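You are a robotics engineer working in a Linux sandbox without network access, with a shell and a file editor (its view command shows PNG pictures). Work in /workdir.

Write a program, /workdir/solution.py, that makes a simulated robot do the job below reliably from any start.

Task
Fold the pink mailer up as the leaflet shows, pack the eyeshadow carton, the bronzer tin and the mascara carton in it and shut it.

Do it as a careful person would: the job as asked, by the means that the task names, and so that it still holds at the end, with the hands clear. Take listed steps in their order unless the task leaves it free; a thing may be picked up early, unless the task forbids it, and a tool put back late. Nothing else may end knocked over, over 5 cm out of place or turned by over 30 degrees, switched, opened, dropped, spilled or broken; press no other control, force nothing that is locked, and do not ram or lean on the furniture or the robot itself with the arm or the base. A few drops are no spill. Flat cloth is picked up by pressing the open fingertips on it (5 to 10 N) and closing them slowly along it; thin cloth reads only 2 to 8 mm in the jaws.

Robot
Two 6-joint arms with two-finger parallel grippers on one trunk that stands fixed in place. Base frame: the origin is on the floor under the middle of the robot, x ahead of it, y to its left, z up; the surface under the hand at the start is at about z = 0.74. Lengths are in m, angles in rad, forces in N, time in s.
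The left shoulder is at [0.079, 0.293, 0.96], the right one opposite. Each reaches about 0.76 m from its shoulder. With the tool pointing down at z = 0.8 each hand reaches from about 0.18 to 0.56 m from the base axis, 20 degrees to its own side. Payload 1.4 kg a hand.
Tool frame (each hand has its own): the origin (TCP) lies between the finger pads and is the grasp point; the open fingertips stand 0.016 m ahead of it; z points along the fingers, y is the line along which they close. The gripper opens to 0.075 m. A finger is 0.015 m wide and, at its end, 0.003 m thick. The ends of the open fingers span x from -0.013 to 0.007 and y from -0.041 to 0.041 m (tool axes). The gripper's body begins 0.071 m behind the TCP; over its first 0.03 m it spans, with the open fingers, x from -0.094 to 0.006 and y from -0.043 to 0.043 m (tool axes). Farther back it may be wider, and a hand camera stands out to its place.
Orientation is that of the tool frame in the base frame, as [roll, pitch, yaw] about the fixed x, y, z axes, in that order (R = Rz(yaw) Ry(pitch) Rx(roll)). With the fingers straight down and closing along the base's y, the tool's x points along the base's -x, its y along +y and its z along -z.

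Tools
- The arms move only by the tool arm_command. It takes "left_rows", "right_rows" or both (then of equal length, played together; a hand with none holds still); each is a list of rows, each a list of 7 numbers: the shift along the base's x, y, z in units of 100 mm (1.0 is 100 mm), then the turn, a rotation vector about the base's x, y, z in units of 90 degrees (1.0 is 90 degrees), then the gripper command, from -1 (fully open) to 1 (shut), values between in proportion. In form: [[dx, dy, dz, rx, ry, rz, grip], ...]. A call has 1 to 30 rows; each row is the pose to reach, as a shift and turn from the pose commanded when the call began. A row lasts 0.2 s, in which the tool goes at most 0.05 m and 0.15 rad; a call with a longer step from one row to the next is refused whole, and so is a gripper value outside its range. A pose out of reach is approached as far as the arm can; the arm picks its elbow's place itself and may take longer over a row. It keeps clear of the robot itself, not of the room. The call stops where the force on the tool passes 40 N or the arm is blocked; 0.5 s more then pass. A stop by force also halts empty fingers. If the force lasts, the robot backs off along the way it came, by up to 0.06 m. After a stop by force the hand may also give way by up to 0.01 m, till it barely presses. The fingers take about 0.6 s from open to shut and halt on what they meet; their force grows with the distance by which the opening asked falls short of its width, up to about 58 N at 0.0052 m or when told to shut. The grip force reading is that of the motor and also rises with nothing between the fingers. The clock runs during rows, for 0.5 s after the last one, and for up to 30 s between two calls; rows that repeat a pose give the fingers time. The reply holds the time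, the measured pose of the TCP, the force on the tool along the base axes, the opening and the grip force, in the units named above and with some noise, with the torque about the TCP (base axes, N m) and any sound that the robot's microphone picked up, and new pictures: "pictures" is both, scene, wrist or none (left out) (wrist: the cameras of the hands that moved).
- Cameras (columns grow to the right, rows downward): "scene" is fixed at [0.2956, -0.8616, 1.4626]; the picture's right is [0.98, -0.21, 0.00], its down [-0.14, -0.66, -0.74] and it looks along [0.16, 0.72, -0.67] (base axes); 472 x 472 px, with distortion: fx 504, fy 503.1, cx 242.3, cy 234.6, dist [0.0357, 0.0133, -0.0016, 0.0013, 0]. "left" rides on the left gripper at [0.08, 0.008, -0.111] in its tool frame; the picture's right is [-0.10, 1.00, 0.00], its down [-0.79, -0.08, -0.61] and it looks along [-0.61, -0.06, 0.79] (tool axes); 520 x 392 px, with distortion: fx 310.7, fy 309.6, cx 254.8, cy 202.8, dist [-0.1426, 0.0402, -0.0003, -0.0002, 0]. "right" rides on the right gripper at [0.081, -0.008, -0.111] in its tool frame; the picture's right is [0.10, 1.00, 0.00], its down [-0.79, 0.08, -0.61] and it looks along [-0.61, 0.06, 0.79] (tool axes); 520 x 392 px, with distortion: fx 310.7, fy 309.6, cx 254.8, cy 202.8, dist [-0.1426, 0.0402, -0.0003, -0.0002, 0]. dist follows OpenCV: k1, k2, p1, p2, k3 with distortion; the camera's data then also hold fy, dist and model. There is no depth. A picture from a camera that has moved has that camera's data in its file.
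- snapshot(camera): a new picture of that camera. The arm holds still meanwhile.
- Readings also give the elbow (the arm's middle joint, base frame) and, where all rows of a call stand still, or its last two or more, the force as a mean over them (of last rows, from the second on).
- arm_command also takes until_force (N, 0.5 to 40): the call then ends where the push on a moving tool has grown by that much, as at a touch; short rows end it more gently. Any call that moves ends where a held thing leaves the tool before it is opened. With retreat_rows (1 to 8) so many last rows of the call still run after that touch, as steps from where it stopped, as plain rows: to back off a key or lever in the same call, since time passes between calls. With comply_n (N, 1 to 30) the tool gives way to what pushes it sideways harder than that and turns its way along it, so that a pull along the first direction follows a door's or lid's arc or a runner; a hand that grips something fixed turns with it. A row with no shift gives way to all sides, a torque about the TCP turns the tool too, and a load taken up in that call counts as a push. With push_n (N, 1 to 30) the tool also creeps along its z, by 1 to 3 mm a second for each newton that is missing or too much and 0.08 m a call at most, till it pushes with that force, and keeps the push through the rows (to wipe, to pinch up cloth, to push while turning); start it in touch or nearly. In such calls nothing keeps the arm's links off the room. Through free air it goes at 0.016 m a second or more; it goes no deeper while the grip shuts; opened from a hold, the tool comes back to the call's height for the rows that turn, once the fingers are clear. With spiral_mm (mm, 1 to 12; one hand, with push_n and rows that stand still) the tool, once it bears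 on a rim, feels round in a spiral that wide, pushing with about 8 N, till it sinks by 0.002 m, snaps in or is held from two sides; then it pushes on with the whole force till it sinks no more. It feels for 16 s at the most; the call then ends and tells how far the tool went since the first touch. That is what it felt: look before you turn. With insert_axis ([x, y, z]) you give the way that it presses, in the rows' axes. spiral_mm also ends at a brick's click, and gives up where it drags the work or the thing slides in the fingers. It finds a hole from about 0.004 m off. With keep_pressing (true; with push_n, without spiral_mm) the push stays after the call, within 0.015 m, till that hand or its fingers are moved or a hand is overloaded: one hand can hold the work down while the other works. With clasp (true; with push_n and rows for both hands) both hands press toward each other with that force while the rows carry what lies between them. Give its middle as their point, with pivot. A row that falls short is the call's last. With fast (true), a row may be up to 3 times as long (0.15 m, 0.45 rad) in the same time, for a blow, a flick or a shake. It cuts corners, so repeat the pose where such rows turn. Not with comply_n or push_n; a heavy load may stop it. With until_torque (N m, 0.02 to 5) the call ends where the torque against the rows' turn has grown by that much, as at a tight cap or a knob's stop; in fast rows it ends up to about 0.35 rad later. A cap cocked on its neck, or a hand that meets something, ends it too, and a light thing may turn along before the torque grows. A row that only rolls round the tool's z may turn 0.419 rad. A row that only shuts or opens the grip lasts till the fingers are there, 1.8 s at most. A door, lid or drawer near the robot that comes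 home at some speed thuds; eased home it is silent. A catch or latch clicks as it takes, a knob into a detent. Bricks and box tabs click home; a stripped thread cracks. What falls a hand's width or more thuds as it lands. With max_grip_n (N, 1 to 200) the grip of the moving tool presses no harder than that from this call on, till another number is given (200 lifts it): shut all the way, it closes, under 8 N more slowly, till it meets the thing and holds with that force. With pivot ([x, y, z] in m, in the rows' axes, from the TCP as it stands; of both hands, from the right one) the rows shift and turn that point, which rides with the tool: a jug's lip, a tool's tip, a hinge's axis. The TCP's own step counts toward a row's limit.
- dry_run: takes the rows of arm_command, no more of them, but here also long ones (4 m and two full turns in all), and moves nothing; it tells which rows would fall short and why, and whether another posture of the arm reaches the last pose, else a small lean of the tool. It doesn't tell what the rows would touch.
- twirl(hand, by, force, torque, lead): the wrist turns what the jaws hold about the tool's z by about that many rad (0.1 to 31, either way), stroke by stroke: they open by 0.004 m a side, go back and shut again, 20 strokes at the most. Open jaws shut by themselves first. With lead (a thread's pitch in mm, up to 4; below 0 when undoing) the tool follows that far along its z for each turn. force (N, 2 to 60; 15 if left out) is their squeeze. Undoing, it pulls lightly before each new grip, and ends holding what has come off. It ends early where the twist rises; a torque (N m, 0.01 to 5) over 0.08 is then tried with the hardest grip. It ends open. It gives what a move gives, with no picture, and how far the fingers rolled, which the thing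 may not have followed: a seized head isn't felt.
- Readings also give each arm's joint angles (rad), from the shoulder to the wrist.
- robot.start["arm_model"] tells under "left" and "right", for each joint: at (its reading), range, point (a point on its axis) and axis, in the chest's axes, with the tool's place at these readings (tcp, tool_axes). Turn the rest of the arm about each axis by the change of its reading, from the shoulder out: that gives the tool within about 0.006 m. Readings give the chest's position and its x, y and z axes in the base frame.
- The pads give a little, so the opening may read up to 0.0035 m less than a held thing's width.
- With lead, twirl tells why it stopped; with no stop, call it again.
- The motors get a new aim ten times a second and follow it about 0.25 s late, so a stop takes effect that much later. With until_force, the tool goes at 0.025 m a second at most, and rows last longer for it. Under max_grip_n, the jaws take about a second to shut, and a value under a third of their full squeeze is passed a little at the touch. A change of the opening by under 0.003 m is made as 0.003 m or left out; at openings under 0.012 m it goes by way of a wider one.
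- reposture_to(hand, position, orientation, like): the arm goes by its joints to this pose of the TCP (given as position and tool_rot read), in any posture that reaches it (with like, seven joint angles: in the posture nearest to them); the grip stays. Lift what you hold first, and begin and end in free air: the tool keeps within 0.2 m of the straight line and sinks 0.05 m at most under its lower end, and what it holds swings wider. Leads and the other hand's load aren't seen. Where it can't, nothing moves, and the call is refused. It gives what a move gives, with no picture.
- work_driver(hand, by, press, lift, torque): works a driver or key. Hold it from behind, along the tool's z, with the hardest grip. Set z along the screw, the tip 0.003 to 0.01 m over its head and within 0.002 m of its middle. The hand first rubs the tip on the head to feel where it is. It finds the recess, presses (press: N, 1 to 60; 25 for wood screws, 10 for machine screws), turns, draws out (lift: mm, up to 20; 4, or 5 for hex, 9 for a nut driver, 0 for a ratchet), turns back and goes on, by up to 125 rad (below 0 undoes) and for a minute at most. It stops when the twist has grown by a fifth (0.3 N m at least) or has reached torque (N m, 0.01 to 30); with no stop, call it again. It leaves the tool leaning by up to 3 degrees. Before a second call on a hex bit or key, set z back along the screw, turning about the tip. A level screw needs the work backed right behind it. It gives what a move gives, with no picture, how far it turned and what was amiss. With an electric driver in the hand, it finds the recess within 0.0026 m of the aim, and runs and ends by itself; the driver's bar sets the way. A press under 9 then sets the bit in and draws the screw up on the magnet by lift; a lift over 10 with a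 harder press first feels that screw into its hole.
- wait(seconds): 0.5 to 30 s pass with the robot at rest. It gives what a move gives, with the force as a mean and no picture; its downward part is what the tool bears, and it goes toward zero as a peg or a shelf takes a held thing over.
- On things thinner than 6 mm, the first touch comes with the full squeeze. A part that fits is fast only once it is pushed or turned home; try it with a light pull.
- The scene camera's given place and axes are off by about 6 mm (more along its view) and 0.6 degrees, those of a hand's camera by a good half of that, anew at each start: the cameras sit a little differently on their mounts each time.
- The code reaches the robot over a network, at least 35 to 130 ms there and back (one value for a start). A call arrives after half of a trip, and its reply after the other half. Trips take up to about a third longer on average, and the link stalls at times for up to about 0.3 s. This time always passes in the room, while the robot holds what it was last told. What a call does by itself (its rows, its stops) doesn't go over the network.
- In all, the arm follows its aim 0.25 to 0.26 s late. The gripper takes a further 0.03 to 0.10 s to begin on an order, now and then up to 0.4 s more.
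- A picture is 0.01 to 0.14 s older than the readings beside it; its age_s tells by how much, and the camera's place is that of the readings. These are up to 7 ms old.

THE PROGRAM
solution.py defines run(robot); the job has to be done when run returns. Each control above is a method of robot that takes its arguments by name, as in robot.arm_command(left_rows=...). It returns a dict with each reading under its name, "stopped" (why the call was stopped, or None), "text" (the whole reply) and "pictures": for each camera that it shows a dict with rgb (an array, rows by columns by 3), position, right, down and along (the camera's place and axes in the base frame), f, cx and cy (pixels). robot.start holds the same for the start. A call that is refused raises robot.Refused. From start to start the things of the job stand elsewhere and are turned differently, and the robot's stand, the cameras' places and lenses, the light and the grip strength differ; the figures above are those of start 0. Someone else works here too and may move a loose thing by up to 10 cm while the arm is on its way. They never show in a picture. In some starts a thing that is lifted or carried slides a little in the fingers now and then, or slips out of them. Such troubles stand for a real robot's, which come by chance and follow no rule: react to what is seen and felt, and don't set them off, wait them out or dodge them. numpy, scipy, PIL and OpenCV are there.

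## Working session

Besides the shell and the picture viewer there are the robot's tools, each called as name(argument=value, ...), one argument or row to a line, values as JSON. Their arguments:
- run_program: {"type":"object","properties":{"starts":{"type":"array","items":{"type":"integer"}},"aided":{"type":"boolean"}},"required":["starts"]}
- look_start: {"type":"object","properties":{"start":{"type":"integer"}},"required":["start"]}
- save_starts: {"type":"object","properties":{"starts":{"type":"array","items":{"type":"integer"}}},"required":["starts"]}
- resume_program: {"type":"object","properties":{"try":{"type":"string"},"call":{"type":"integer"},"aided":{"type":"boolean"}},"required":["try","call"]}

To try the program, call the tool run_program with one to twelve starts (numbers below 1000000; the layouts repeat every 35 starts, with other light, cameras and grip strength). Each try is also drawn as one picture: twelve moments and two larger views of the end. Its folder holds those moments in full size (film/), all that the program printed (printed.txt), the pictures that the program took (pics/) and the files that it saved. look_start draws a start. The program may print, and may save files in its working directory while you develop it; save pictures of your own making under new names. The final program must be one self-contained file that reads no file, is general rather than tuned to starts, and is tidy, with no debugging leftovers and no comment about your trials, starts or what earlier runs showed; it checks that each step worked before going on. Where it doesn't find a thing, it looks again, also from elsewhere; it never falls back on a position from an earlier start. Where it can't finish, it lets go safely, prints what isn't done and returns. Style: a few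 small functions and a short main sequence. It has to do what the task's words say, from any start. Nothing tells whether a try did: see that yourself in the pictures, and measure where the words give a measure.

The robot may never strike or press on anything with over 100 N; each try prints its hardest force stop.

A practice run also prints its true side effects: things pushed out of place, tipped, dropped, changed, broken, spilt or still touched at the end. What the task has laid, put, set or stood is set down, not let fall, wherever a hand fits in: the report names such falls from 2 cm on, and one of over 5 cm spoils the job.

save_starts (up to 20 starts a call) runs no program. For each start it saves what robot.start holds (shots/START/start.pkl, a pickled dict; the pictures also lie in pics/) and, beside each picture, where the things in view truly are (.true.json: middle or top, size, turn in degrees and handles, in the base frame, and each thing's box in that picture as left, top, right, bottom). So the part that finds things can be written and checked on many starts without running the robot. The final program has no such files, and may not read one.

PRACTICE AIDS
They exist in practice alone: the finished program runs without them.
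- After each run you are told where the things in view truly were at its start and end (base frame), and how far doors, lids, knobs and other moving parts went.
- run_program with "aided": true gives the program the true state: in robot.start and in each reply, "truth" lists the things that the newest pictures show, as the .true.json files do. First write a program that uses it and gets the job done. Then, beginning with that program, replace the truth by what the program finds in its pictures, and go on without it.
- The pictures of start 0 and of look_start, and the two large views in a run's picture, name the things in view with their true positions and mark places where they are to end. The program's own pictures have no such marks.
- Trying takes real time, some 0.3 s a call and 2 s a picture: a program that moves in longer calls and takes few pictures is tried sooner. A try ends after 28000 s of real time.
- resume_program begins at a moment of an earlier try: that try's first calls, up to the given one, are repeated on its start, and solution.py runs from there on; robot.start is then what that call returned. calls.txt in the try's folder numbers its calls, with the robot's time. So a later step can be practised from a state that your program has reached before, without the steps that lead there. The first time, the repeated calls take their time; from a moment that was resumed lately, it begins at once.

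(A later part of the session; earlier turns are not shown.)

```bash
cd /workdir && cat src/10_arm.py src/20_model.py
```

```text
"""Folds the pink mailer, packs the three cosmetics in it and shuts it."""
import copy
import re
from collections import namedtuple

import cv2
import numpy as np
from scipy.optimize import least_squares
from scipy.spatial import cKDTree
from scipy.spatial.transform import Rotation

TABLE = 0.74
UP = np.array([0.0, 0.0, 1.0])
OPEN, SHUT = 0.075, 0.0
TIP = np.array([0.001, 0.0, 0.016])  # the middle of the fingers' ends, in the tool frame


class Trouble(Exception):
    """A step has not worked."""


def turn(vector):
    return cv2.Rodrigues(np.asarray(vector, float))[0]


def turn_of(R):
    return Rotation.from_matrix(R).as_rotvec()


def yawed(degrees):
    return turn(UP * np.radians(degrees))


def unit(vector):
    return np.asarray(vector, float) / np.linalg.norm(vector)


def sin(degrees):
    return np.sin(np.radians(degrees))


def cos(degrees):
    return np.cos(np.radians(degrees))


def facing(fingers, camera):
    """The tool's axes, from where its fingers point and to which side its camera stands."""
    z = unit(fingers)
    y = unit(np.cross(z, camera))
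    return np.array([np.cross(y, z), y, z]).T


# ------------------------------------------------------------------------------ the arms

class Arm:
    """One arm. Its poses are the true ones of the fingertips; `error` tells how the readings differ from them."""

    FRICTION = np.array([0.0045, 0.013, 0.009, 0.0065, 0.0075, 0.0055])  # how far each joint trails its aim
    STIFFNESS = np.array([80, 80, 80, 10, 10, 10])  # N m for each rad
    BACKLASH = np.radians([0.18, 0.05, 0, 0, 0.05, 0])
    DROOP = np.radians([0, 0.05, 0.05, 0.5, 0.6, 0])  # for each N m
    PLAY = np.radians([0, 0, 0, 0.14, 0.1, 0])
    # joint offsets, shift and turn of the shoulder, shift and turn of the camera on its mount
    ERROR_SIZE = np.repeat([0.02, 0.05, 0.008, 0.012, 0.004, 0.008], 3)

    def __init__(self, name, start):
        model, joints = start['arm_model'][name], [0, 1, 3, 4, 5, 6]
        chest = np.array(start['chest position'])
        self.name, self.side = name, 1 if name == 'right' else -1
        self.zero, self.range = np.array(model['at'])[joints], np.array(model['range'])[joints]
        self.points = np.array(model['point'])[joints] + chest
        self.axes = np.array([unit(model['axis'][k]) for k in joints])
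        self.tcp = np.array(model['tcp']) + chest
        self.tool = turn(turn_of(np.array(model['tool_axes']).T))
        self.error = np.zeros(18)
        self.q = self.zero
        self.opening, self.load = start[name + '_width'], 0  # load: how far what it holds stands out
        self.read(start)
        self.forget_aim()
        view = View(start['pictures'][name])
        p, R = self.chain(self.q)[:2]
        self.mount = (R.T @ (view.C - p), R.T @ view.R)

    def read(self, reply):
        self.reading = (np.array(reply[self.name + '_position']),
                        Rotation.from_euler('xyz', reply[self.name + '_tool_rot']).as_matrix())
        seed = np.delete(reply[self.name + '_joint angles'], 2)
        self.q = self.solve(*self.reading, seed, exact=True)[0]
        self.width = reply[self.name + '_width']

    def forget_aim(self):
        self.aim = self.sent = self.q
        self.lead, self.push, self.commanded = np.zeros(6), np.zeros(3), self.reading

    def chain(self, q):
        """The TCP's pose as the robot reckons it, with a point on each joint's axis, and the axes."""
        R, t, points, axes = np.eye(3), np.zeros(3), [], []
        for point, axis, angle in zip(self.points, self.axes, q - self.zero):
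            points.append(R @ point + t)
            axes.append(R @ axis)
            joint = turn(axis * angle)
            t, R = t + R @ (point - joint @ point), R @ joint
        return R @ self.tcp + t, R @ self.tool, np.array(points), np.array(axes)

    def sag(self, q, load=0):
        """What the joints turn, unread, under the arm's weight and its load and in their backlash."""
        p, R, P, axes = self.chain(q)
        centres = np.array([(P[1] + P[2]) / 2, (P[2] + P[3]) / 2, P[3], P[4], p + R @ [-0.04, 0, -0.11]])
        borne = (np.arange(6)[:, None] <= [1, 2, 2, 3, 5]) * np.array([1.2, 0.9, 0.4, 0.4, 0.8])
        lever = borne @ centres - borne.sum(1)[:, None] * P
        torque = 9.81 * (axes[:, 1] * lever[:, 0] - axes[:, 0] * lever[:, 1]) - load
        return self.DROOP * torque + self.PLAY * np.tanh(20 * torque) - self.BACKLASH * self.lead / self.FRICTION

    def true_chain(self, q, error):
        p, R, points, axes = self.chain(q + error[:6])
        tilt, shoulder = turn(error[9:12]), self.points[0]
        return shoulder + tilt @ (p + R @ TIP - shoulder) + error[6:9], tilt @ R, points, axes

    def pose(self, q=None):
        """The fingertips' pose now, or at these joint angles."""
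        return self.true_chain(self.joints() if q is None else q + self.sag(q), self.error)[:2]

    def joints(self):
        """The joints' angles now, with what they give way unread."""
        behind = self.sent - self.q
        return self.q + self.sag(self.q, self.STIFFNESS * (behind - np.clip(behind, -self.FRICTION, self.FRICTION)))

    def lens(self, error):
        """The camera's place and axes, from the fingertips."""
        return self.mount[0] - TIP + error[12:15], turn(error[15:18]) @ self.mount[1]

    def camera(self, q, error):
        p, R = self.true_chain(q, error)[:2]
        place, axes = self.lens(error)
        return p + R @ place, R @ axes

    def solve(self, p, R, q, exact=False):
        """Joint angles near q for a pose of the fingertips (exact: for a reading of the TCP), and the miss."""
        for _ in range(40):
            at, now, points, axes = self.chain(q) if exact else self.true_chain(q + self.sag(q), self.error)
            miss = np.r_[p - at, 0.2 * turn_of(R @ now.T)]
            if np.abs(miss).max() < 5e-5:
                break
            J = np.vstack([np.cross(axes, at - points).T, 0.2 * axes.T])
            step = J.T @ np.linalg.solve(J @ J.T + 1e-5 * np.eye(6), miss)
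            margin = -0.1 if exact else 0.03
            q = np.clip(q + step * min(1, 0.4 / np.abs(step).max()), self.range[:, 0] + margin, self.range[:, 1] - margin)
        return q, np.linalg.norm(miss)

    def aim_at(self, q, push, behind=0):
        """The joint angles to send so that the soft joints, for all their friction, come to q and push so hard."""
        p, R, points, axes = self.chain(q)
        load = np.cross(axes, p + R @ TIP - behind * R[:, 2] - points) @ push
        self.lead = np.clip(self.lead + 8 * (q - self.aim), -self.FRICTION, self.FRICTION)
        self.aim, self.push = q, push
        return np.clip(q + self.lead + load * (1 / self.STIFFNESS + self.DROOP), *(self.range + (0.005, -0.005)).T)

    def way_to(self, goal, count):
        """So many sets of joint angles to send for a straight way to the goal."""
        (p, R), push = self.pose(self.aim), self.push
        twist, way = turn_of(goal.R @ R.T), []
        for f in np.arange(1, count + 1) / count:
            target = p + f * (goal.p - p), turn(f * twist) @ R
            q, miss = self.solve(*target, self.aim)
            if miss > 0.012:
                raise Trouble(f"a pose is out of the {self.name} arm's reach")
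            way.append(self.aim_at(q, push + f * (goal.push - push), goal.behind))
        return way

    def rows_for(self, goal, step):
        p, R = self.pose(self.aim)
        far = max(np.linalg.norm(goal.p - p) / step, np.linalg.norm(turn_of(goal.R @ R.T)) / (5 * step))
        return int(far + np.linalg.norm(goal.push - self.push) / 3) + 1

    def splits_for(self, q):
        """Into how many rows the way from what was last sent to q has to be cut."""
        poses = [self.chain(each)[:2] for each in np.linspace(self.sent, q, 4)]
        return int(3 * max(max(np.linalg.norm(b[0] - a[0]) / 0.04, np.linalg.norm(turn_of(b[1] @ a[1].T)) / 0.13)
                           for a, b in zip(poses, poses[1:]))) + 1


# the fingertips' place and axes, the opening, the force with which the hand is to push, and how far behind the tips
Goal = namedtuple('Goal', 'p R opening push behind', defaults=(SHUT, np.zeros(3), 0))


class Rig:
    """Both arms, moved along lists of goals."""

    def __init__(self, robot):
        self.robot = robot
        self.left, self.right = Arm('left', robot.start), Arm('right', robot.start)
        self.arms = (self.left, self.right)
        self.reply, self.clicks = robot.start, 0

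    def other(self, arm):
        return self.left if arm is self.right else self.right

    def move(self, paths, step=0.02, **options):
        """Plays the arms' paths together, straight from goal to goal."""
        knots, heading = [], []
        for k in range(max(map(len, paths.values()))):
            goals = {arm: Goal(*path[min(k, len(path) - 1)]) for arm, path in paths.items()}
            count = max(arm.rows_for(goal, step) for arm, goal in goals.items())
            for each in zip(*(arm.way_to(goal, count) for arm, goal in goals.items())):
                knots.append({arm: (q, goal.opening) for (arm, goal), q in zip(goals.items(), each)})
                heading.append(k)
        got_to = self.follow(knots, **options)
        if got_to is not None:
            self.move({arm: path[min(heading[got_to], len(path) - 1):] for arm, path in paths.items()}, step, **options)

    def follow(self, knots, rest=0, pictures='none', **options):
        """Sends the arms through these joint angles and openings. Returns the knot at which card slid out of the fingers."""
        rows, heading = {arm: [] for arm in knots[0]}, []
        for k, knot in enumerate(knots):
            splits = max(arm.splits_for(q) for arm, (q, _) in knot.items())
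            heading += [k] * splits
            for arm, (q, opening) in knot.items():
                rows[arm] += [(*arm.chain(each)[:2], opening) for each in np.linspace(arm.sent, q, splits + 1)[1:]]
                arm.sent, arm.opening = q, opening
        heading += heading[-1:] * rest
        for first in range(0, len(heading), 30):
            fault = self.play({arm: (each + each[-1:] * rest)[first:first + 30] for arm, each in rows.items()},
                              pictures=pictures if first + 30 >= len(heading) else 'none', **options)
            if fault and 'left the tool' in fault:
                return heading[min(first + int(re.search(r'row (\d+)', fault)[1]), len(heading)) - 1]
            if fault:
                raise Trouble(fault)

    def play(self, rows, **options):
        """One call. Returns why it was stopped or refused, if it was."""
        for arm, each in rows.items():
            p0, R0 = arm.commanded
            options[arm.name + '_rows'] = [np.r_[(p - p0) * 10, turn_of(R @ R0.T) * 2 / np.pi, 1 - 2 * w / OPEN].tolist()
                                           for p, R, w in each]
            arm.commanded = each[-1][:2]
        try:
            self.take(self.robot.arm_command(**options))
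            fault = self.reply['stopped'] or next((s for s in self.reply['text'].split('\n') if 'reach' in s), None)
        except self.robot.Refused as refusal:
            fault = str(refusal)
        if fault:
            for arm in rows:
                arm.forget_aim()
        return fault

    def take(self, reply):
        self.reply = reply
        self.clicks += str(reply.get('heard')).count('click')
        for arm in self.arms:
            arm.read(reply)

    def view(self, arm):
        """What the arm's camera sees, from where it truly is."""
        picture = self.reply.get('pictures', {}).get(arm.name) or self.robot.snapshot(camera=arm.name)['pictures'][arm.name]
        view = View(picture)
        view.joints = arm.joints()
        view.C, view.R = arm.camera(view.joints, arm.error)
        view.pivot = view.C - 0.08 * view.R[:, 2]
        return view


# ------------------------------------------------------------------------------ the mailer's shape

CARD = 3.0  # The mailer's own measures are in mm: u to its right, v toward its lid, z up from the table.


class Panel:
    """A flat piece of the blank: its outline, which sides of that are cut edges, and its crease."""

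    def __init__(self, parent, hinge, out, outline, cuts):
        self.parent, self.cuts = parent, cuts
        self.hinge, self.out = np.r_[hinge, 0.0], np.r_[out, 0.0]
        self.axis = np.cross(self.out, UP)
        self.outline = np.array(outline, float)
        self.mask = np.zeros((460, 520), np.uint8)
        cv2.fillPoly(self.mask, [np.round((self.outline + (260, 140)) * 16).astype(np.int32)], 1, shift=4)


def die_cut():
    def both(half):
        return half + [(-u, v) for u, v in half[::-1] if u]

    notch = [(11, -127.2), (9.5, -121.7), (5.5, -117.7), (0, -116.2)]
    tuck = [(82.7, 237), (82.7, 282), (79.3, 292), (72, 299.6), (63, 302.3)]
    ear = [(95, 59), (142, 59), (146.2, 63), (146.2, 108.2), (123, 123), (95, 125.5)]
    wing = [(86.8, 129.3), (100, 131.2), (115, 138.8), (130, 152), (141.3, 165.8), (148.3, 177.5), (148.3, 209.5), (86.8, 231)]
    inner = [(176.1, -53), (244, -50.5), (244, -39), (244, -19), (244, 19), (244, 39), (244, 50.5), (176.1, 53)]
    panels = {
        'floor': Panel(None, (0, 0), (0, 0), both([(98.3, -56.5), (98.3, 56.5)]), []),
        'front': Panel('floor', (0, -56.5), (0, -1), both([(95, -56.5), (95, -127.2)] + notch), range(1, 9)),
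        'back': Panel('floor', (0, 56.5), (0, 1), both([(95, 56.5), (95, 127.4)]), []),
        'lid': Panel('back', (0, 127.4), (0, 1), both([(86.8, 127.4), (86.8, 237)]), []),
        'flap': Panel('lid', (0, 237), (0, 1), both(tuck), range(9))}
    for side, s in (('right', 1), ('left', -1)):
        for name, parent, outline, cuts in (
                ('outer wall', 'floor', [(98.3, -57.6), (169.4, -57.6), (169.4, 57.6), (98.3, 57.6)], [0, 2]),
                ('wall top', side + ' outer wall', [(169.4, -53), (176.1, -53), (176.1, 53), (169.4, 53)], [0, 2]),
                ('inner wall', side + ' wall top', inner, [0, 1, 3, 5, 6]),
                ('front ear', 'front', [(u, -v) for u, v in ear], [0, 2, 3, 4]),
                ('back ear', 'back', ear, [0, 2, 3, 4]),
                ('wing', 'lid', wing, range(7))):
            panels[side + ' ' + name] = Panel(parent, (s * outline[0][0], 0), (s, 0), np.multiply(outline, (s, 1)), cuts)
    return panels


PANELS = die_cut()
NAMES = list(PANELS)


def carriers(name):
    """The creases that move this panel."""
    return [] if name == 'floor' else [name] + carriers(PANELS[name].parent)


CUT, CREASE, SLOT = range(3)


def edge_points():
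    """Points along all edges: panel, u, v, the way out of the card (two numbers) and the kind of edge."""
    points = []

    def line(k, a, b, out, kind):
        n = max(1, round(np.linalg.norm(b - a) / 4))
        points.extend([k, *(a + (i + 0.5) / n * (b - a)), *out, kind] for i in range(n))

    for k, panel in enumerate(PANELS.values()):
        outline = panel.outline
        sense = np.sign(cv2.contourArea(outline.astype(np.float32), True))
        for i in panel.cuts:
            a, b = outline[i], outline[(i + 1) % len(outline)]
            line(k, a, b, sense * unit([b[1] - a[1], a[0] - b[0]]), CUT)
        if panel.parent:
            line(k, *outline[np.abs((outline - panel.hinge[:2]) @ panel.out[:2]) < 0.1], -panel.out[:2], CREASE)
    for s, t in ((1, 1), (1, -1), (-1, 1), (-1, -1)):
        slot = np.array([(89.3, 18.3), (92.7, 18.3), (92.7, 39.7), (89.3, 39.7)]) * (s, t)
        for a, b, out in ((0, 3, (s, 0)), (1, 2, (-s, 0)), (0, 1, (0, t)), (3, 2, (0, -t))):
            line(0, slot[a], slot[b], out, SLOT)
    return np.array(points)


EDGES = edge_points()
MOVED_BY = np.array([[crease in carriers(name) for crease in NAMES] for name in NAMES])
SURFACE = np.array([(k, 4 * u - 260, 4 * v - 140, 0) for k, panel in enumerate(PANELS.values())
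                    for v, u in np.argwhere(panel.mask[::4, ::4])])
MASKS = np.array([panel.mask for panel in PANELS.values()], bool)


class Mailer:
    """Where the mailer lies, and how far each of its creases is folded (degrees)."""

    def __init__(self, x, y, yaw):
        self.centre, self.R = np.array([x, y, TABLE]), yawed(yaw)
        self.fold = dict.fromkeys(NAMES, 0.0)

    @property
    def yaw(self):
        return np.degrees(np.arctan2(self.R[1, 0], self.R[0, 0]))

    def folded(self, angles):
        other = copy.deepcopy(self)
        other.fold.update(angles)
        return other

    def shifted(self, uvz):
        other = copy.deepcopy(self)
        other.centre = self.world(uvz)
        return other

    def world(self, uvz):
        return self.centre + np.asarray(uvz) @ self.R.T / 1000

    def local(self, point):
        return (point - self.centre) @ self.R * 1000

    def frames(self):
        """Each panel's turn and shift: from a point of the flat blank's middle plane (m) to the room."""
        frames = {'floor': (self.R, self.world([0, 0, CARD / 2]))}
        for name, panel in list(PANELS.items())[1:]:
            R, t = frames[panel.parent]
            bend, hinge = turn(panel.axis * np.radians(self.fold[name])), panel.hinge / 1000
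            frames[name] = (R @ bend, t + R @ (hinge - bend @ hinge))
        return tuple(np.array(each) for each in zip(*frames.values()))

    def on(self, name, uvz):
        """Where a point of the flat blank has got to with its panel."""
        R, t = (each[NAMES.index(name)] for each in self.frames())
        return t + np.asarray(uvz) @ R.T / 1000

    def surface(self):
        """Points all over the card."""
        R, t = (each[SURFACE[:, 0]] for each in self.frames())
        return t + np.einsum('nij,nj->ni', R, SURFACE[:, 1:]) / 1000
```

```bash
cd /workdir && cat src/50_fold.py src/55_sides.py
```

```text
# ------------------------------------------------------------------------------ folding

HOME = Mailer(0.385, 0, -90)  # where both hands reach round the mailer best


def place(mailer, uvz, axes, opening=SHUT, push=(0, 0, 0)):
    """A goal that is given in the mailer's frame."""
    return Goal(mailer.world(uvz), mailer.R @ axes, opening, mailer.R @ push)


def aimed(azimuth, tilt, camera):
    """Axes with the fingers tilted from straight down toward an azimuth (0 is u, 90 is v), the camera toward another."""
    return turn(np.radians(tilt) * np.array([sin(azimuth), -cos(azimuth), 0])) @ facing(-UP, (cos(camera), sin(camera), 0))


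def crack(rig, arm, mailer, name, edge, axes, sweep, dwell=0):
    """Bends a panel up with one hand: one fingertip holds the card down behind the crease while the other lifts the edge."""
    panel, angle = PANELS[name], mailer.fold[name]
    length = (np.r_[edge, 0] - panel.hinge) @ panel.out
    heel = np.r_[edge, CARD] + (length * cos(angle) - length - 71) * panel.out

    def goal(lean, up=0, press=0, width=None):
        swing = turn(panel.axis * np.radians(lean))
        return place(mailer, heel + up * UP + swing @ panel.out * (width or 75) / 2, swing @ axes, SHUT if width else OPEN, -press * UP)

    travel(rig, arm, mailer, goal(-3, 80), max_grip_n=15)
    rig.move({arm: [goal(-3, 12)]})
    rig.move({arm: [goal(-3), goal(-3, 0, 8), goal(0, 0, 20)]}, step=0.005)
    rig.move({arm: [goal(0, 0, 20, 75)]}, rest=6)
    width = arm.width * 1000
    s = f'shut {width:.1f} ' + where(arm, mailer)
    rig.move({arm: [goal(lean, 0, 21 - lean / 6, width) for lean in np.linspace(0, sweep, 4)[1:]]}, step=0.008)
    tr(rig, s + f' > w {arm.width * 1000:.1f} ' + where(arm, mailer))
    rig.take(rig.robot.wait(seconds=dwell))
    rig.move({arm: [goal(sweep / 2, 0, 14, width), goal(sweep / 2, 0, 6)]}, rest=2)
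    rig.move({arm: [goal(sweep / 3, 8), goal(0, 90)]}, rest=1, pictures='wrist')


def behind(mailer, folds, name, spot, axes, force=0, gap=0, face=1):
    """The goal of a fingertip that pushes on a panel's outer face (-1: inner) while the creases are folded so."""
    R, t = (each[NAMES.index(name)] for each in mailer.folded(folds).frames())
    return Goal(t + R @ np.r_[spot, -face * (3 + gap)] / 1000, mailer.R @ axes, SHUT, face * force * R[:, 2])


def aside(mailer, goal, shift):
    """The goal, so many mm away along the mailer's axes, and without its push."""
    return Goal(goal.p + mailer.R @ shift / 1000, goal.R, goal.opening)


def bracing(hold, goals):
    """The holding hand's goals while the other one goes through these."""
    return [hold._replace(push=hold.push - 0.5 * goal.push * (1, 1, 0)) for goal in goals]


def take_hold(rig, arm, mailer, spot, axes, opening=SHUT):
    """Presses the card down with the fingertips."""
    hold = place(mailer, (*spot, CARD), axes, opening, -16 * UP)
    travel(rig, arm, mailer, aside(mailer, hold, -110 * axes[:, 2]), max_grip_n=30)
    rig.move({arm: [aside(mailer, hold, -10 * axes[:, 2]), aside(mailer, hold, (0, 0, 0)), hold]})
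    return hold


def let_go(rig, arm, mailer, hold):
    rig.move({arm: [aside(mailer, hold, (0, 0, 0)), Goal(hold.p - 0.11 * hold.R[:, 2], hold.R, hold.opening)]})


def carry(rig, arm, mailer, target, lift, u=0, lean=0, meanwhile=None):
    """Lifts the mailer by its front wall and sets it down at the target. Meanwhile the other hand may go a way under it."""
    def goal(opening, back=0, lean=0, lift=(0, 0, 0)):
        angle = mailer.fold['front'] - lean
        p = mailer.folded({'front': angle}).on('front', (u, -102 - back, 0))
        return Goal(p + mailer.R @ lift / 1000, mailer.R @ aimed(90, 90 - angle, 90 - 90 * arm.side), opening)

    travel(rig, arm, mailer, goal(0.045, 70), max_grip_n=30)
    rig.move({arm: [goal(0.045)]})
    rig.move({arm: [goal(SHUT)]}, rest=4)
    tr(rig, f'pinched {arm.width * 1000:.1f} ' + where(arm, mailer))
    path = [goal(SHUT, 0, lean, (0, 0, min(lift[2], 40)))]
    mailer.centre, mailer.R = target.centre, target.R
    rig.move({arm: path + [goal(SHUT, 0, lean, lift)]})
    if meanwhile:
        travel(rig, rig.other(arm), mailer.shifted(lift), meanwhile[0])
        tr(rig, 'lifted ' + where(arm, mailer))
        rig.move({rig.other(arm): meanwhile[1:]})
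    upright = mailer.fold['front'] - 93
    rig.move({arm: [goal(SHUT, 0, 3, (0, 0, 1)), goal(SHUT, 0, upright, (0, 0, -1))]})
    mailer.fold['front'] = 88
    rig.move({arm: [goal(0.045)]}, rest=2)
    rig.move({arm: [goal(0.045, 60)]})


def between(x, table):
    """The row of a table at x, which is looked up in its first column."""
    table = np.array(table, float)
    return np.array([np.interp(x, table[:, 0], column) for column in table.T[1:]])


def fold_back(rig, mailer, top):
    left, right = rig.arms

    def on_flap(angle, force=0, blank=mailer):
        axes = aimed(*between(angle, ((95, 178, 59, 268), (130, 225, 38, 310))))
        return behind(blank, {'back': angle, 'lid': 7 * force}, 'flap', (62, 254), axes, force)

    def on_wall(angle, force=0, v=113):
        axes = aimed(*between(angle, ((85, 216, 66, 296), (110, 233, 45, 297), (132, 243, 32, 297))))
        return behind(mailer, {'back': angle}, 'back', (62, v), axes)._replace(push=mailer.R @ (0, -0.27 * force, -force))

    target = Mailer(0.375, 0, -108)
    first = on_flap(1.5, 0, target)
    carry(rig, left, mailer, target, (0, 16, 125), meanwhile=[aside(target, first, shift) for shift in ((60, 0, 70), (50, 0, 0), (0, 0, 0))])
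    cheat(rig, mailer, 'propped')
    hold = take_hold(rig, left, mailer, (-5, -16), aimed(49, 23, 266))
    path = [on_flap(angle, 1.4) for angle in (10, 25, 40, 55, 68, 80)] + [on_flap(60), on_flap(40)]
    rig.move({right: path, left: bracing(hold, path)})
    let_go(rig, left, mailer, hold)
    cheat(rig, mailer, 'half')
    hold = take_hold(rig, left, mailer, (-210, 0), aimed(0, 0, -90), 0.055)
    path = [on_flap(angle, 1.1) for angle in (50, 70, 90, 105, 120, 132)]
    rig.move({right: path, left: bracing(hold, path)}, pictures='scene')
    tr(rig, '132 ' + where(right, mailer))
    save(rig, mailer, 'over')
    rig.move({right: [on_wall(136, 1.5, 190), on_wall(135, 2.5, 135), on_wall(135, 4)]}, pictures='scene')
    tr(rig, 'slid ' + where(right, mailer))
    rig.move({right: [on_wall(140, 9), on_wall(top, 15)]}, step=0.005, pictures='scene')
    tr(rig, 'pressed ' + where(right, mailer))
    rig.take(rig.robot.wait(seconds=10))
    cheat(rig, copy.deepcopy(mailer), 'dwelt ' + where(right, mailer))
    path = [on_wall(135, 2)] + [on_wall(angle) for angle in (120, 105, 90, 78)]
    rig.move({right: path + [place(mailer, (175, 78, 60), aimed(195, 60, 285))]})
    let_go(rig, left, mailer, hold)


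def fold_front(rig, mailer, top):
    left, right = rig.arms
    hold = take_hold(rig, left, mailer, (-60, 30), aimed(0, 22, -100))

    def goal(angle, force=0):
        lean = np.interp(angle, (20, 70, 150), (6, 25, 15))
        goal = behind(mailer, {'front': angle}, 'front', (55, np.interp(angle, (20, 75), (-120, -108))),
                      facing((-0.45, sin(lean), -cos(lean)), (1, 0, 0)), force, np.interp(angle, (20, 75), (25, 0)))
        goal.p[2] = max(goal.p[2], TABLE + 0.005)
        return goal

    first = goal(mailer.fold['front'])
    travel(rig, right, mailer, aside(mailer, first, (0, -10, 90)), max_grip_n=30)
    rig.move({right: [aside(mailer, first, (0, -10, 0)), first]})
    for path in ([goal(angle, 3)._replace(push=mailer.R @ (0, 4, 1)) for angle in (mailer.fold['front'], 35, 50)], [goal(angle, 3.5) for angle in (70, 90, 110, 130)], [goal(140, 4), goal(top, 12)]):
        rig.move({right: path, left: bracing(hold, path)})
        tr(rig, 'front ' + where(right, mailer))
    rig.take(rig.robot.wait(seconds=10))
    tr(rig, 'dwelt ' + where(right, mailer))
    path = [goal(angle) for angle in (130, 110, 90, 72)]
    rig.move({right: path, left: bracing(hold, path)})
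    rig.move({right: [aside(mailer, path[-1], (0, -10, 90))]})
    let_go(rig, left, mailer, hold)


def sided(arm, azimuth, tilt, camera):
    """`aimed`, as written for the right arm, for this arm."""
    return aimed(90 + arm.side * (azimuth - 90), tilt, 90 + arm.side * (camera - 90))


# how the fingers are aimed while an ear stands at an angle
EAR_AIMS = {'back': ((0, 180, 61, 278), (45, 190, 59, 281), (95, 150, 53, 239), (142, 106, 44, 250)),
            'front': ((10, 95, 35, 195), (45, 145, 45, 225), (95, 158, 51, 232), (142, 170, 55, 242))}


def fold_ear(rig, arm, mailer, wall, hold, top):
    name, holder = f'{arm.name} {wall} ear', rig.other(arm)

    def goal(angle, force=0, gap=0):
        spot = 135 * arm.side, np.interp(angle, (0, 60), (65, 71)) * (1 if wall == 'back' else -1)
        return behind(mailer, {name: angle}, name, spot, sided(arm, *between(angle, EAR_AIMS[wall])), force, gap)

    first = goal(mailer.fold[name], 0, 16)
    clear = (45 * arm.side, 0, 40) if wall == 'back' else (10 * arm.side, -25, 80)
    travel(rig, arm, mailer, aside(mailer, first, clear), max_grip_n=30)
    rig.move({arm: [first]})
    for angles in np.linspace(mailer.fold[name], top, 9).reshape(3, 3):
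        path = [goal(angle, 1.6) for angle in angles]
        rig.move({arm: path, holder: bracing(hold, path)}, pictures='wrist')
        tr(rig, name + f' {angles[-1]:.0f} ' + where(arm, mailer))
        assert np.linalg.norm(arm.pose()[0] - path[-1].p) < 0.025
    rig.take(rig.robot.wait(seconds=8))
    path = [goal(angle) for angle in (125, 105, 85, 70)]
    rig.move({arm: path + [aside(mailer, path[-1], (60 * arm.side, 0, 60))], holder: bracing(hold, path)})


def set_upright(rig, arm, mailer, wall, hold):
    """Pushes the front or back wall in again, which leans out after its ears have been pressed against it."""
    def goal(angle, force=0, gap=0):
        if wall == 'back':
            return behind(mailer, {wall: angle}, 'flap', (62 * arm.side, 254), sided(arm, 178, 59, 268), force / 6, 2 * gap)
        return behind(mailer, {wall: angle}, wall, (55 * arm.side, -110), sided(arm, 115, 38, 205), force, gap)

    first = goal(mailer.fold[wall] - 4, 0, 8)
    clear = aside(mailer, first, (90 * arm.side, 0, 30) if wall == 'back' else (0, -10, 60))
    travel(rig, arm, mailer, clear, max_grip_n=30)
    path = [first, goal(85, 1), goal(90.5, 3)]
    rig.move({arm: path, rig.other(arm): bracing(hold, path)}, rest=3, pictures='wrist')
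    tr(rig, f'upright {wall} ' + where(arm, mailer))
    path = [goal(84), goal(80, 0, 6), clear]
    rig.move({arm: path, rig.other(arm): bracing(hold, path)})
    mailer.fold[wall] = 88


def fold_ears(rig, arm, mailer):
    holder = rig.other(arm)
    hold = take_hold(rig, holder, mailer, (-212 * arm.side, -3), sided(arm, 0, 8, 180), 0.048)
    for wall in ('back', 'front'):
        fold_ear(rig, arm, mailer, wall, hold, 150)
        mailer.fold[f'{arm.name} {wall} ear'] = 88
        cheat(rig, mailer, 'ear')
    let_go(rig, holder, mailer, hold)


def leaned(axes, degrees):
    """The axes, turned about the line of closing so that the fingers' flare stays behind the tips."""
    return axes @ turn([0, -np.radians(degrees), 0])


def under_side(arm, mailer, angle, force=0, u=217):
    axes = leaned(sided(arm, 180, 59, 270), np.interp(angle, (10, 70), (0, 28)))
    return behind(mailer, {arm.name + ' outer wall': angle}, arm.name + ' outer wall', (u * arm.side, 0), axes, force)


def hold_floor(rig, arm, mailer):
    """The other hand holds the floor down, out of this one's way."""
    return take_hold(rig, rig.other(arm), mailer, (-56 * arm.side, -19), sided(arm, 11, 15, 188))


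def raise_side(rig, arm, mailer):
    """Bends a side wall up from the table, while the other hand first lifts the mailer and then holds it down."""
    holder, s = rig.other(arm), arm.side
    first = under_side(arm, HOME, 4)
    carry(rig, holder, mailer, HOME, (0, 0, 38), 25 * s, 18, [aside(HOME, first, (s * u, 0, z)) for u, z in ((60, 60), (55, 0), (0, 0))])
    cheat(rig, mailer, 'propped', holder)
    hold = hold_floor(rig, arm, mailer)
    path = [under_side(arm, mailer, angle, 1) for angle in (10, 25, 45)] + [under_side(arm, mailer, angle) for angle in (30, 12)]
    rig.move({arm: path + [aside(mailer, path[-1], (50 * s, 0, 10))], holder: bracing(hold, path)})
    mailer.fold[arm.name + ' outer wall'] = 20
    let_go(rig, holder, mailer, hold)


# as the inner wall rolls over: u and z of the inner fingertip and of the outer one, then v and the hand's lean
ROLL = ((81, 118, 119, 53, 0, 28), (60, 105, 103, 44, 0, 28), (48, 83, 102, 48, 0, 28), (49, 58, 102, 44, 0, 28),
        (62, 37, 102, 37, 0, 28), (79, 26, 101, 26, 5, 32), (81, 16, 103, 16, 20, 42))


def astride(arm, mailer, u0, z0, u1, z1, v, lean):
    axes = leaned(sided(arm, 180, np.degrees(np.arctan2(z0 - z1, u1 - u0)), 270), lean)
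    return place(mailer, (arm.side * (u0 + u1) / 2, v, (z0 + z1) / 2), axes, min(OPEN, np.hypot(u1 - u0, z1 - z0) / 1000))


def press_home(rig, arm, mailer):
    """Pinches the double wall flat, presses its top down with the palm and opens the fingers, so that the tabs drop."""
    clicks, pinch = rig.clicks, astride(arm, mailer, 88, 15.5, 100, 15.5, 20, 42)
    for grip, force in ((25, 27), (35, 32), (45, 35), (55, 35)):
        rig.move({arm: [pinch._replace(opening=SHUT)]}, rest=6, max_grip_n=grip)
        s = f'pinch {arm.width * 1000:.1f} ' + where(arm, mailer)
        press = aside(mailer, pinch, (0, 0, -2))._replace(push=-force * UP, behind=0.084)
        rig.move({arm: [press._replace(opening=SHUT)]}, rest=1)
        rig.move({arm: [press._replace(opening=0.024)]}, rest=5)
        tr(rig, s + f' clicks {rig.clicks - clicks} ' + where(arm, mailer))
        rig.move({arm: [pinch._replace(opening=0.024)]})
        if rig.clicks > clicks:
            return
    raise Trouble(f'the tabs of the {arm.name} wall do not lock')


def lock_side(rig, arm, mailer):
    holder, outer = rig.other(arm), arm.name + ' outer wall'
    hold = hold_floor(rig, arm, mailer)
    for wall in ('back', 'front'):
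        if mailer.fold[wall] < 84:
            set_upright(rig, arm, mailer, wall, hold)
    first = under_side(arm, mailer, max(4, mailer.fold[outer] - 8))
    travel(rig, arm, mailer, aside(mailer, first, (55 * arm.side, 0, 25)))
    path = [aside(mailer, first, (45 * arm.side, 0, 0)), first] + [under_side(arm, mailer, angle, 1) for angle in (30, 50, 70, 82)]
    path.append(under_side(arm, mailer, 89, 1.3, 184))
    rig.move({arm: path, holder: bracing(hold, path)})
    rig.move({arm: [astride(arm, mailer, *ROLL[0])]}, rest=3, max_grip_n=15)
    rig.move({arm: [astride(arm, mailer, *knot) for knot in ROLL[1:]]}, step=0.008, pictures='wrist')
    tr(rig, f'rolled w{arm.width * 1000:.1f} ' + where(arm, mailer))
    press_home(rig, arm, mailer)
    mailer.fold.update({outer: 90, arm.name + ' wall top': 87, arm.name + ' inner wall': 93})
    rig.move({arm: [astride(arm, mailer, 76, 20, 112, 20, 18, 42), astride(arm, mailer, 76, 100, 112, 100, -30, 28)]})
    let_go(rig, holder, mailer, hold)
```

```bash
cd /workdir && cat src/60_items.py dev.py exp.py dry.py
```

```text
# ------------------------------------------------------------------------------ the cosmetics

class Item:
    """A thing to pack: its size in m, the arm that handles it, and where it lies."""

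    def __init__(self, name, size, side):
        self.name, self.size, self.side = name, np.array(size), side
        self.centre, self.yaw = None, 0


LEAN = 18  # of the fingers that hold a thing


def holding(arm, mailer, item, xy, yaw, opening, z=TABLE):
    """The goal of fingertips that hold the item there; the camera stands toward yaw."""
    axes = leaned(facing(-UP, (cos(yaw), sin(yaw), 0)), LEAN)
    return Goal(np.r_[xy, z + 0.005] - 0.003 * np.array([cos(yaw), sin(yaw), 0]), axes, opening)


def homeward(arm, xy):
    """The direction from there to the arm's shoulder."""
    x, y = arm.points[0, :2] - xy
    return np.degrees(np.arctan2(y, x))


def raised(goal, height):
    return goal._replace(p=goal.p + height * UP)


def pick(rig, arm, mailer, item):
    """Takes the item from the table. Returns whether it is in the fingers."""
    yaw = homeward(arm, item.centre)
    if 'tin' not in item.name:
        yaw += (item.yaw - yaw + 90) % 180 - 90
    grasp = holding(arm, mailer, item, item.centre, yaw, min(OPEN, item.size[1] + 0.035))
    travel(rig, arm, mailer, raised(grasp, 0.07))
    rig.move({arm: [raised(grasp, 0.03), grasp]}, step=0.012, rest=1)
    rig.move({arm: [grasp._replace(opening=SHUT)]}, rest=10, max_grip_n=7)
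    rig.move({arm: [raised(grasp, 0.11)._replace(opening=SHUT)]})
    tr(rig, f'picked {item.name} {arm.width * 1000:.1f}')
    arm.load = item.size[0] / 2
    return abs(arm.width - item.size[1]) < 0.006


def put(rig, arm, mailer, item, goal):
    """Sets the held item down and takes the hand straight up."""
    shut, loose = goal._replace(opening=SHUT), goal._replace(opening=arm.width + 0.007)
    travel(rig, arm, mailer, raised(shut, 0.12))
    rig.move({arm: [raised(shut, 0.02)]})
    rig.move({arm: [shut._replace(push=-1.5 * UP)]}, step=0.006, rest=1)
    rig.move({arm: [loose]}, rest=2)
    arm.load = 0
    rig.move({arm: [raised(loose, 0.025), raised(loose, 0.12)]}, step=0.012)


# where each item goes: u, v, and by how much the fingers point toward the back wall
PACKING = {'mascara carton': (0, 37, 21), 'bronzer tin': (-45, -3, 1), 'eyeshadow carton': (31, -3, 1)}


def pack(rig, mailer, item):
    arm = rig.right if item.side > 0 else rig.left
    u, v, tilt = PACKING[item.name]
    if not pick(rig, arm, mailer, item):
        raise Trouble('missed')
    goal = holding(arm, mailer, item, mailer.world((u, v, 0))[:2], mailer.yaw + 90 - 90 * arm.side, SHUT, TABLE + CARD / 1000)
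    put(rig, arm, mailer, item, raised(goal._replace(R=turn(mailer.R[:, 0] * np.radians(tilt)) @ goal.R), item.size[1] / 2 * abs(sin(tilt))))


# ---- development harness (not part of the final program)
import pickle, os, time
np.set_printoptions(suppress=True, linewidth=200)
class Counter:
    def __init__(s, robot, n=0):
        s.r, s.n, s.start, s.Refused, s.truth = robot, n, robot.start, robot.Refused, {}
        s.note(robot.start)
    def note(s, r):
        for t in (r.get('truth') or []) if isinstance(r, dict) else []:
            s.truth[t['name'].replace('pink mailer ', '')] = dict(t, n=s.n)
    def __getattr__(s, name):
        f = getattr(s.r, name)
        def call(**kw):
            s.n += 1
            r = f(**kw); s.note(r)
            return r
        return call
def pack_state(o):
    if isinstance(o, Arm): return ('Arm', o.name)
    return o
def save(rig, mailer, tag, **extra):
    state = dict(n=rig.robot.n, arms={a.name: dict(vars(a)) for a in rig.arms}, mailer=dict(vars(mailer)), extra=extra, truth=rig.robot.truth, reply=rig.reply)
    pickle.dump(state, open(f'{tag}.ckpt', 'wb')); print(f'[ckpt {tag} call {rig.robot.n} t={rig.reply["time"]:.0f}]')
def restore(state, robot=None):
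    rig = Rig.__new__(Rig); rig.robot = robot
    for n in ('left', 'right'):
        a = Arm.__new__(Arm); vars(a).update(state['arms'][n]); setattr(rig, n, a)
        a.load=getattr(a,'load',0)
        if not hasattr(a,'sent'): a.sent=a.aim+a.lead; a.push=np.zeros(3)
    rig.arms = (rig.left, rig.right); rig.reply = state['reply']; rig.clicks = 0; rig.truth0 = state['truth']
    m = Mailer(0, 0, 0); vars(m).update(state['mailer'])
    return rig, m
def load(robot, path):
    state = pickle.load(open('/workdir/runs/' + path + '.ckpt', 'rb'))
    c = Counter(robot, state['n']); c.truth = {**state['truth'], **c.truth}
    rig, m = restore(state, c); rig.extra = state['extra']
    d = np.abs(np.array(robot.start['right_position']) - state['reply']['right_position']).max() if 'right_position' in robot.start else -1
    if d > 5e-4 or d < 0: print('RESUME MISMATCH', d)
    return rig, m
def short(n): return ''.join(w[0].upper() for w in n.split()) if ' ' in n else n
SHOWN = {}
def tr(rig, tag=''):
    "prints what has changed"
    T = rig.robot.truth; m = T.get('pink mailer'); out = []
    now = {'': (m['centre'][0] * 1000, m['centre'][1] * 1000, m['centre'][2] * 1000 - 741, m['yaw'], m['tilt'])} if m else {}
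    now.update({short(n): (t['now'],) for n, t in sorted(T.items()) if 'now' in t})
        if np.abs(np.subtract(v, SHOWN.get(k, 0))).max() > 1.6: SHOWN[k] = v; out.append((k + '=' if k else '@') + ','.join(f'{x:.0f}' for x in v))
    print(tag, ' '.join(out))
def where(arm, m):
    p, a = m.local(arm.pose()[0]), m.local(arm.pose(arm.aim)[0])
    return f"{arm.name[0]}{p.round(0)} e{(p - a).round(0)}"
LOG = []
def logview(rig, m, view, tag=''):
    LOG.append(dict(tag=tag, view={k: v for k, v in vars(view).items() if k not in ('light', 'pink')}, mailer=copy.deepcopy(vars(m)), truth=copy.deepcopy(rig.robot.truth), n=rig.robot.n,
                    arms={a.name: (*a.pose(), a.width) for a in rig.arms}))
    pickle.dump(LOG[-1], open(f'view{len(LOG):03d}.pkl', 'wb'))
class Fake:
    "an ideal robot, for checking code and reach offline"
    class Refused(Exception): pass
    def __init__(s, rig):
        s.rig, s.n, s.truth, s.t = rig, 0, __import__('collections').defaultdict(lambda: dict(now=0)), 0; s.cmd = {a.name: a.commanded for a in rig.arms}; s.w = {a.name: a.width for a in rig.arms}; s.trace = []
    def arm_command(s, **kw):
        s.n += 1; r = dict(s.rig.reply, stopped=None, text=''); n = 0
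        for a in s.rig.arms:
            rows = kw.get(a.name + '_rows')
            if rows:
                n = len(rows); X = np.vstack([np.zeros(7), rows]); st = np.linalg.norm(np.diff(X[:, :3], axis=0), axis=1).max() / 10
                an = max(np.linalg.norm(turn_of(turn(b[3:6] * np.pi / 2) @ turn(c[3:6] * np.pi / 2).T)) for b, c in zip(X, X[1:]))
                if st > .05 or an > .15: print('STEP', st, an)
                p, R = a.chain(a.aim)[:2]; r[a.name + '_position'] = p; r[a.name + '_tool_rot'] = Rotation.from_matrix(R).as_euler('xyz')
                r[a.name + '_joint angles'] = np.insert(a.aim, 2, 0); r[a.name + '_width'] = a.opening or getattr(s,'grip',0)
        s.t += n * .2 + .5; r['time'] = s.t
        return r
    def wait(s, seconds): return s.rig.reply
    def snapshot(s, camera): return pickle.load(open('/workdir/shots/0/start.pkl', 'rb'))
_way = Arm.way_to
def way_checked(self, goal, count):
    out = _way(self, goal, count); p, R = self.pose(self.aim); e = np.linalg.norm(p - goal.p); an = np.degrees(np.linalg.norm(turn_of(R @ goal.R.T)))
    if e > .004 or an > 1.5: print(f'IK {self.name} {e * 1000:.0f}mm {an:.0f}deg', goal.p.round(3), self.aim.round(2))
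    return out
Arm.way_to = way_checked
OFFSET = np.array([-0.0125, -0.0005, 0])
def tname(n): return {'front': 'front wall', 'back': 'back wall', 'flap': 'tuck flap'}.get(n, n.replace(' wing', ' lid wing'))
def cheat(rig, m, tag='', arm=None):
    "mailer state from the truth"
    if isinstance(rig.robot, Fake): return
    if arm: rig.take(rig.robot.wait(seconds=0.5)); logview(rig, m, rig.view(arm), tag)
    s = rig.robot.snapshot(camera='scene'); T = rig.robot.truth
    t = T['pink mailer']; m.centre = np.r_[t['centre'][:2], TABLE] + OFFSET; m.R = yawed(t['yaw'])
    for n in NAMES[1:]:
        k = next((k for k in T if k == tname(n) or (n == 'flap' and 'flap' in k)), None)
        if k and rig.robot.n - T[k]['n'] < 3: m.fold[n] = T[k]['now']
    tr(rig, '== ' + tag)
def force(a):
    p,R,P,A=a.chain(a.q); J=np.cross(A,p+R@TIP-P); W=1/(a.FRICTION*a.STIFFNESS)
    return np.linalg.lstsq(J*W[:,None],(a.sent-a.q)/a.FRICTION,rcond=None)[0]
def heard(rig): return str([t for t in rig.reply['text'].split('\n') if not re.match('(time|left|right|chest)', t)] + [k for k in rig.reply if not re.match('(time|left|right|chest|text|stopped|pictures|truth)', k)])
def true_items(rig):
    items=[Item('mascara carton',(.125,.02,.019),1),Item('bronzer tin',(.054,.054,.016),-1),Item('eyeshadow carton',(.078,.052,.016),-1)]
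    for it in items:
        t=rig.robot.truth[it.name] if it.name in rig.robot.truth else rig.truth0[it.name]
        it.centre=np.array(t['centre'][:2])+OFFSET[:2]; it.yaw=t['yaw']
    return items
def run(robot):
    rig, m = load(robot, '043_start19/ears')
    L, R = rig.arms
    items=true_items(rig); tin=items[1]
    pick(rig,L,m,tin); put(rig,L,m,tin,holding(L,m,tin,(.50,.34),180,SHUT)); park(rig,m); cheat(rig,m)
    for a in (R,L):
        raise_side(rig,a,m); park(rig,m); cheat(rig,m,'raised')
    save(rig,m,'raised')
    for a in (L,R):
        lock_side(rig,a,m); park(rig,m); cheat(rig,m,'locked')
    save(rig,m,'locked')
    for it in true_items(rig):
        pack(rig,m,it); park(rig,m); cheat(rig,m,'packed'); t=rig.robot.truth[it.name]
        if 'centre' in t: print(m.local(t['centre']+OFFSET).round(),t['yaw']-m.yaw)
    save(rig,m,'packed')
# runs exp.py against the ideal robot, with clearance warnings
import sys,os
exec(open('/workdir/geom.py').read()); os.chdir('/workdir/tmp')
def load(robot,path):
    st=pickle.load(open('/workdir/runs/'+path+'.ckpt','rb')); rig,m=restore(st); rig.robot=Fake(rig); rig.extra=st['extra']; globals()['M']=m; return rig,m
def tr(*a): pass
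def logview(*a): pass
def save(*a,**k): pass
_behind=behind; FOLDS={}
def behind(m,folds,*a,**k):
    g=_behind(m,folds,*a,**k); FOLDS[tuple(g.p[:2].round(5))]=folds; return g
_move=Rig.move
def move(self,paths,**kw):
    import inspect; fr=inspect.stack()[1]; worst={}
    for k in range(max(map(len,paths.values()))):
        items=[]
        for a in self.arms:
            b=copy.copy(a); g=Goal(*paths[a][min(k,len(paths[a])-1)]) if a in paths else Goal(*a.pose(a.aim),a.opening,a.push); items.append((b,g,a.aim))
        for b,g,q in items:
            if b.name in [a.name for a in paths]: M.fold.update(FOLDS.get(tuple(g.p[:2].round(5)),{}))
        for key,v in clearances(M,items)[0].items(): worst[key]=min(worst.get(key,1e3),v)
    s=brief({k:v for k,v in worst.items()},LIM)
    if s: print(f'{fr.function}:{fr.lineno}',s)
    return _move(self,paths,**kw)
_fw=free_way
def free_way(arm,end,room,**k):
    import inspect; t=time.time(); w=_fw(arm,end,room,**k); fr=inspect.stack()[2]; t=time.time()-t
    if t>.5 or room(end).min()<0: print(f'travel {fr.function}:{fr.lineno} {t:.1f}s end room {room(end).min()*1000:.0f} ball {room(end).argmin()}')
    return w
press_home=lambda *a: None
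_pick=pick
def pick(rig,arm,m,it):
    rig.robot.grip=it.size[1]; return _pick(rig,arm,m,it)
Rig.move=move; LIM=3
exec(open('/workdir/'+(sys.argv[1] if len(sys.argv)>1 else 'exp.py')).read()); run(None); print('dry ok')
```

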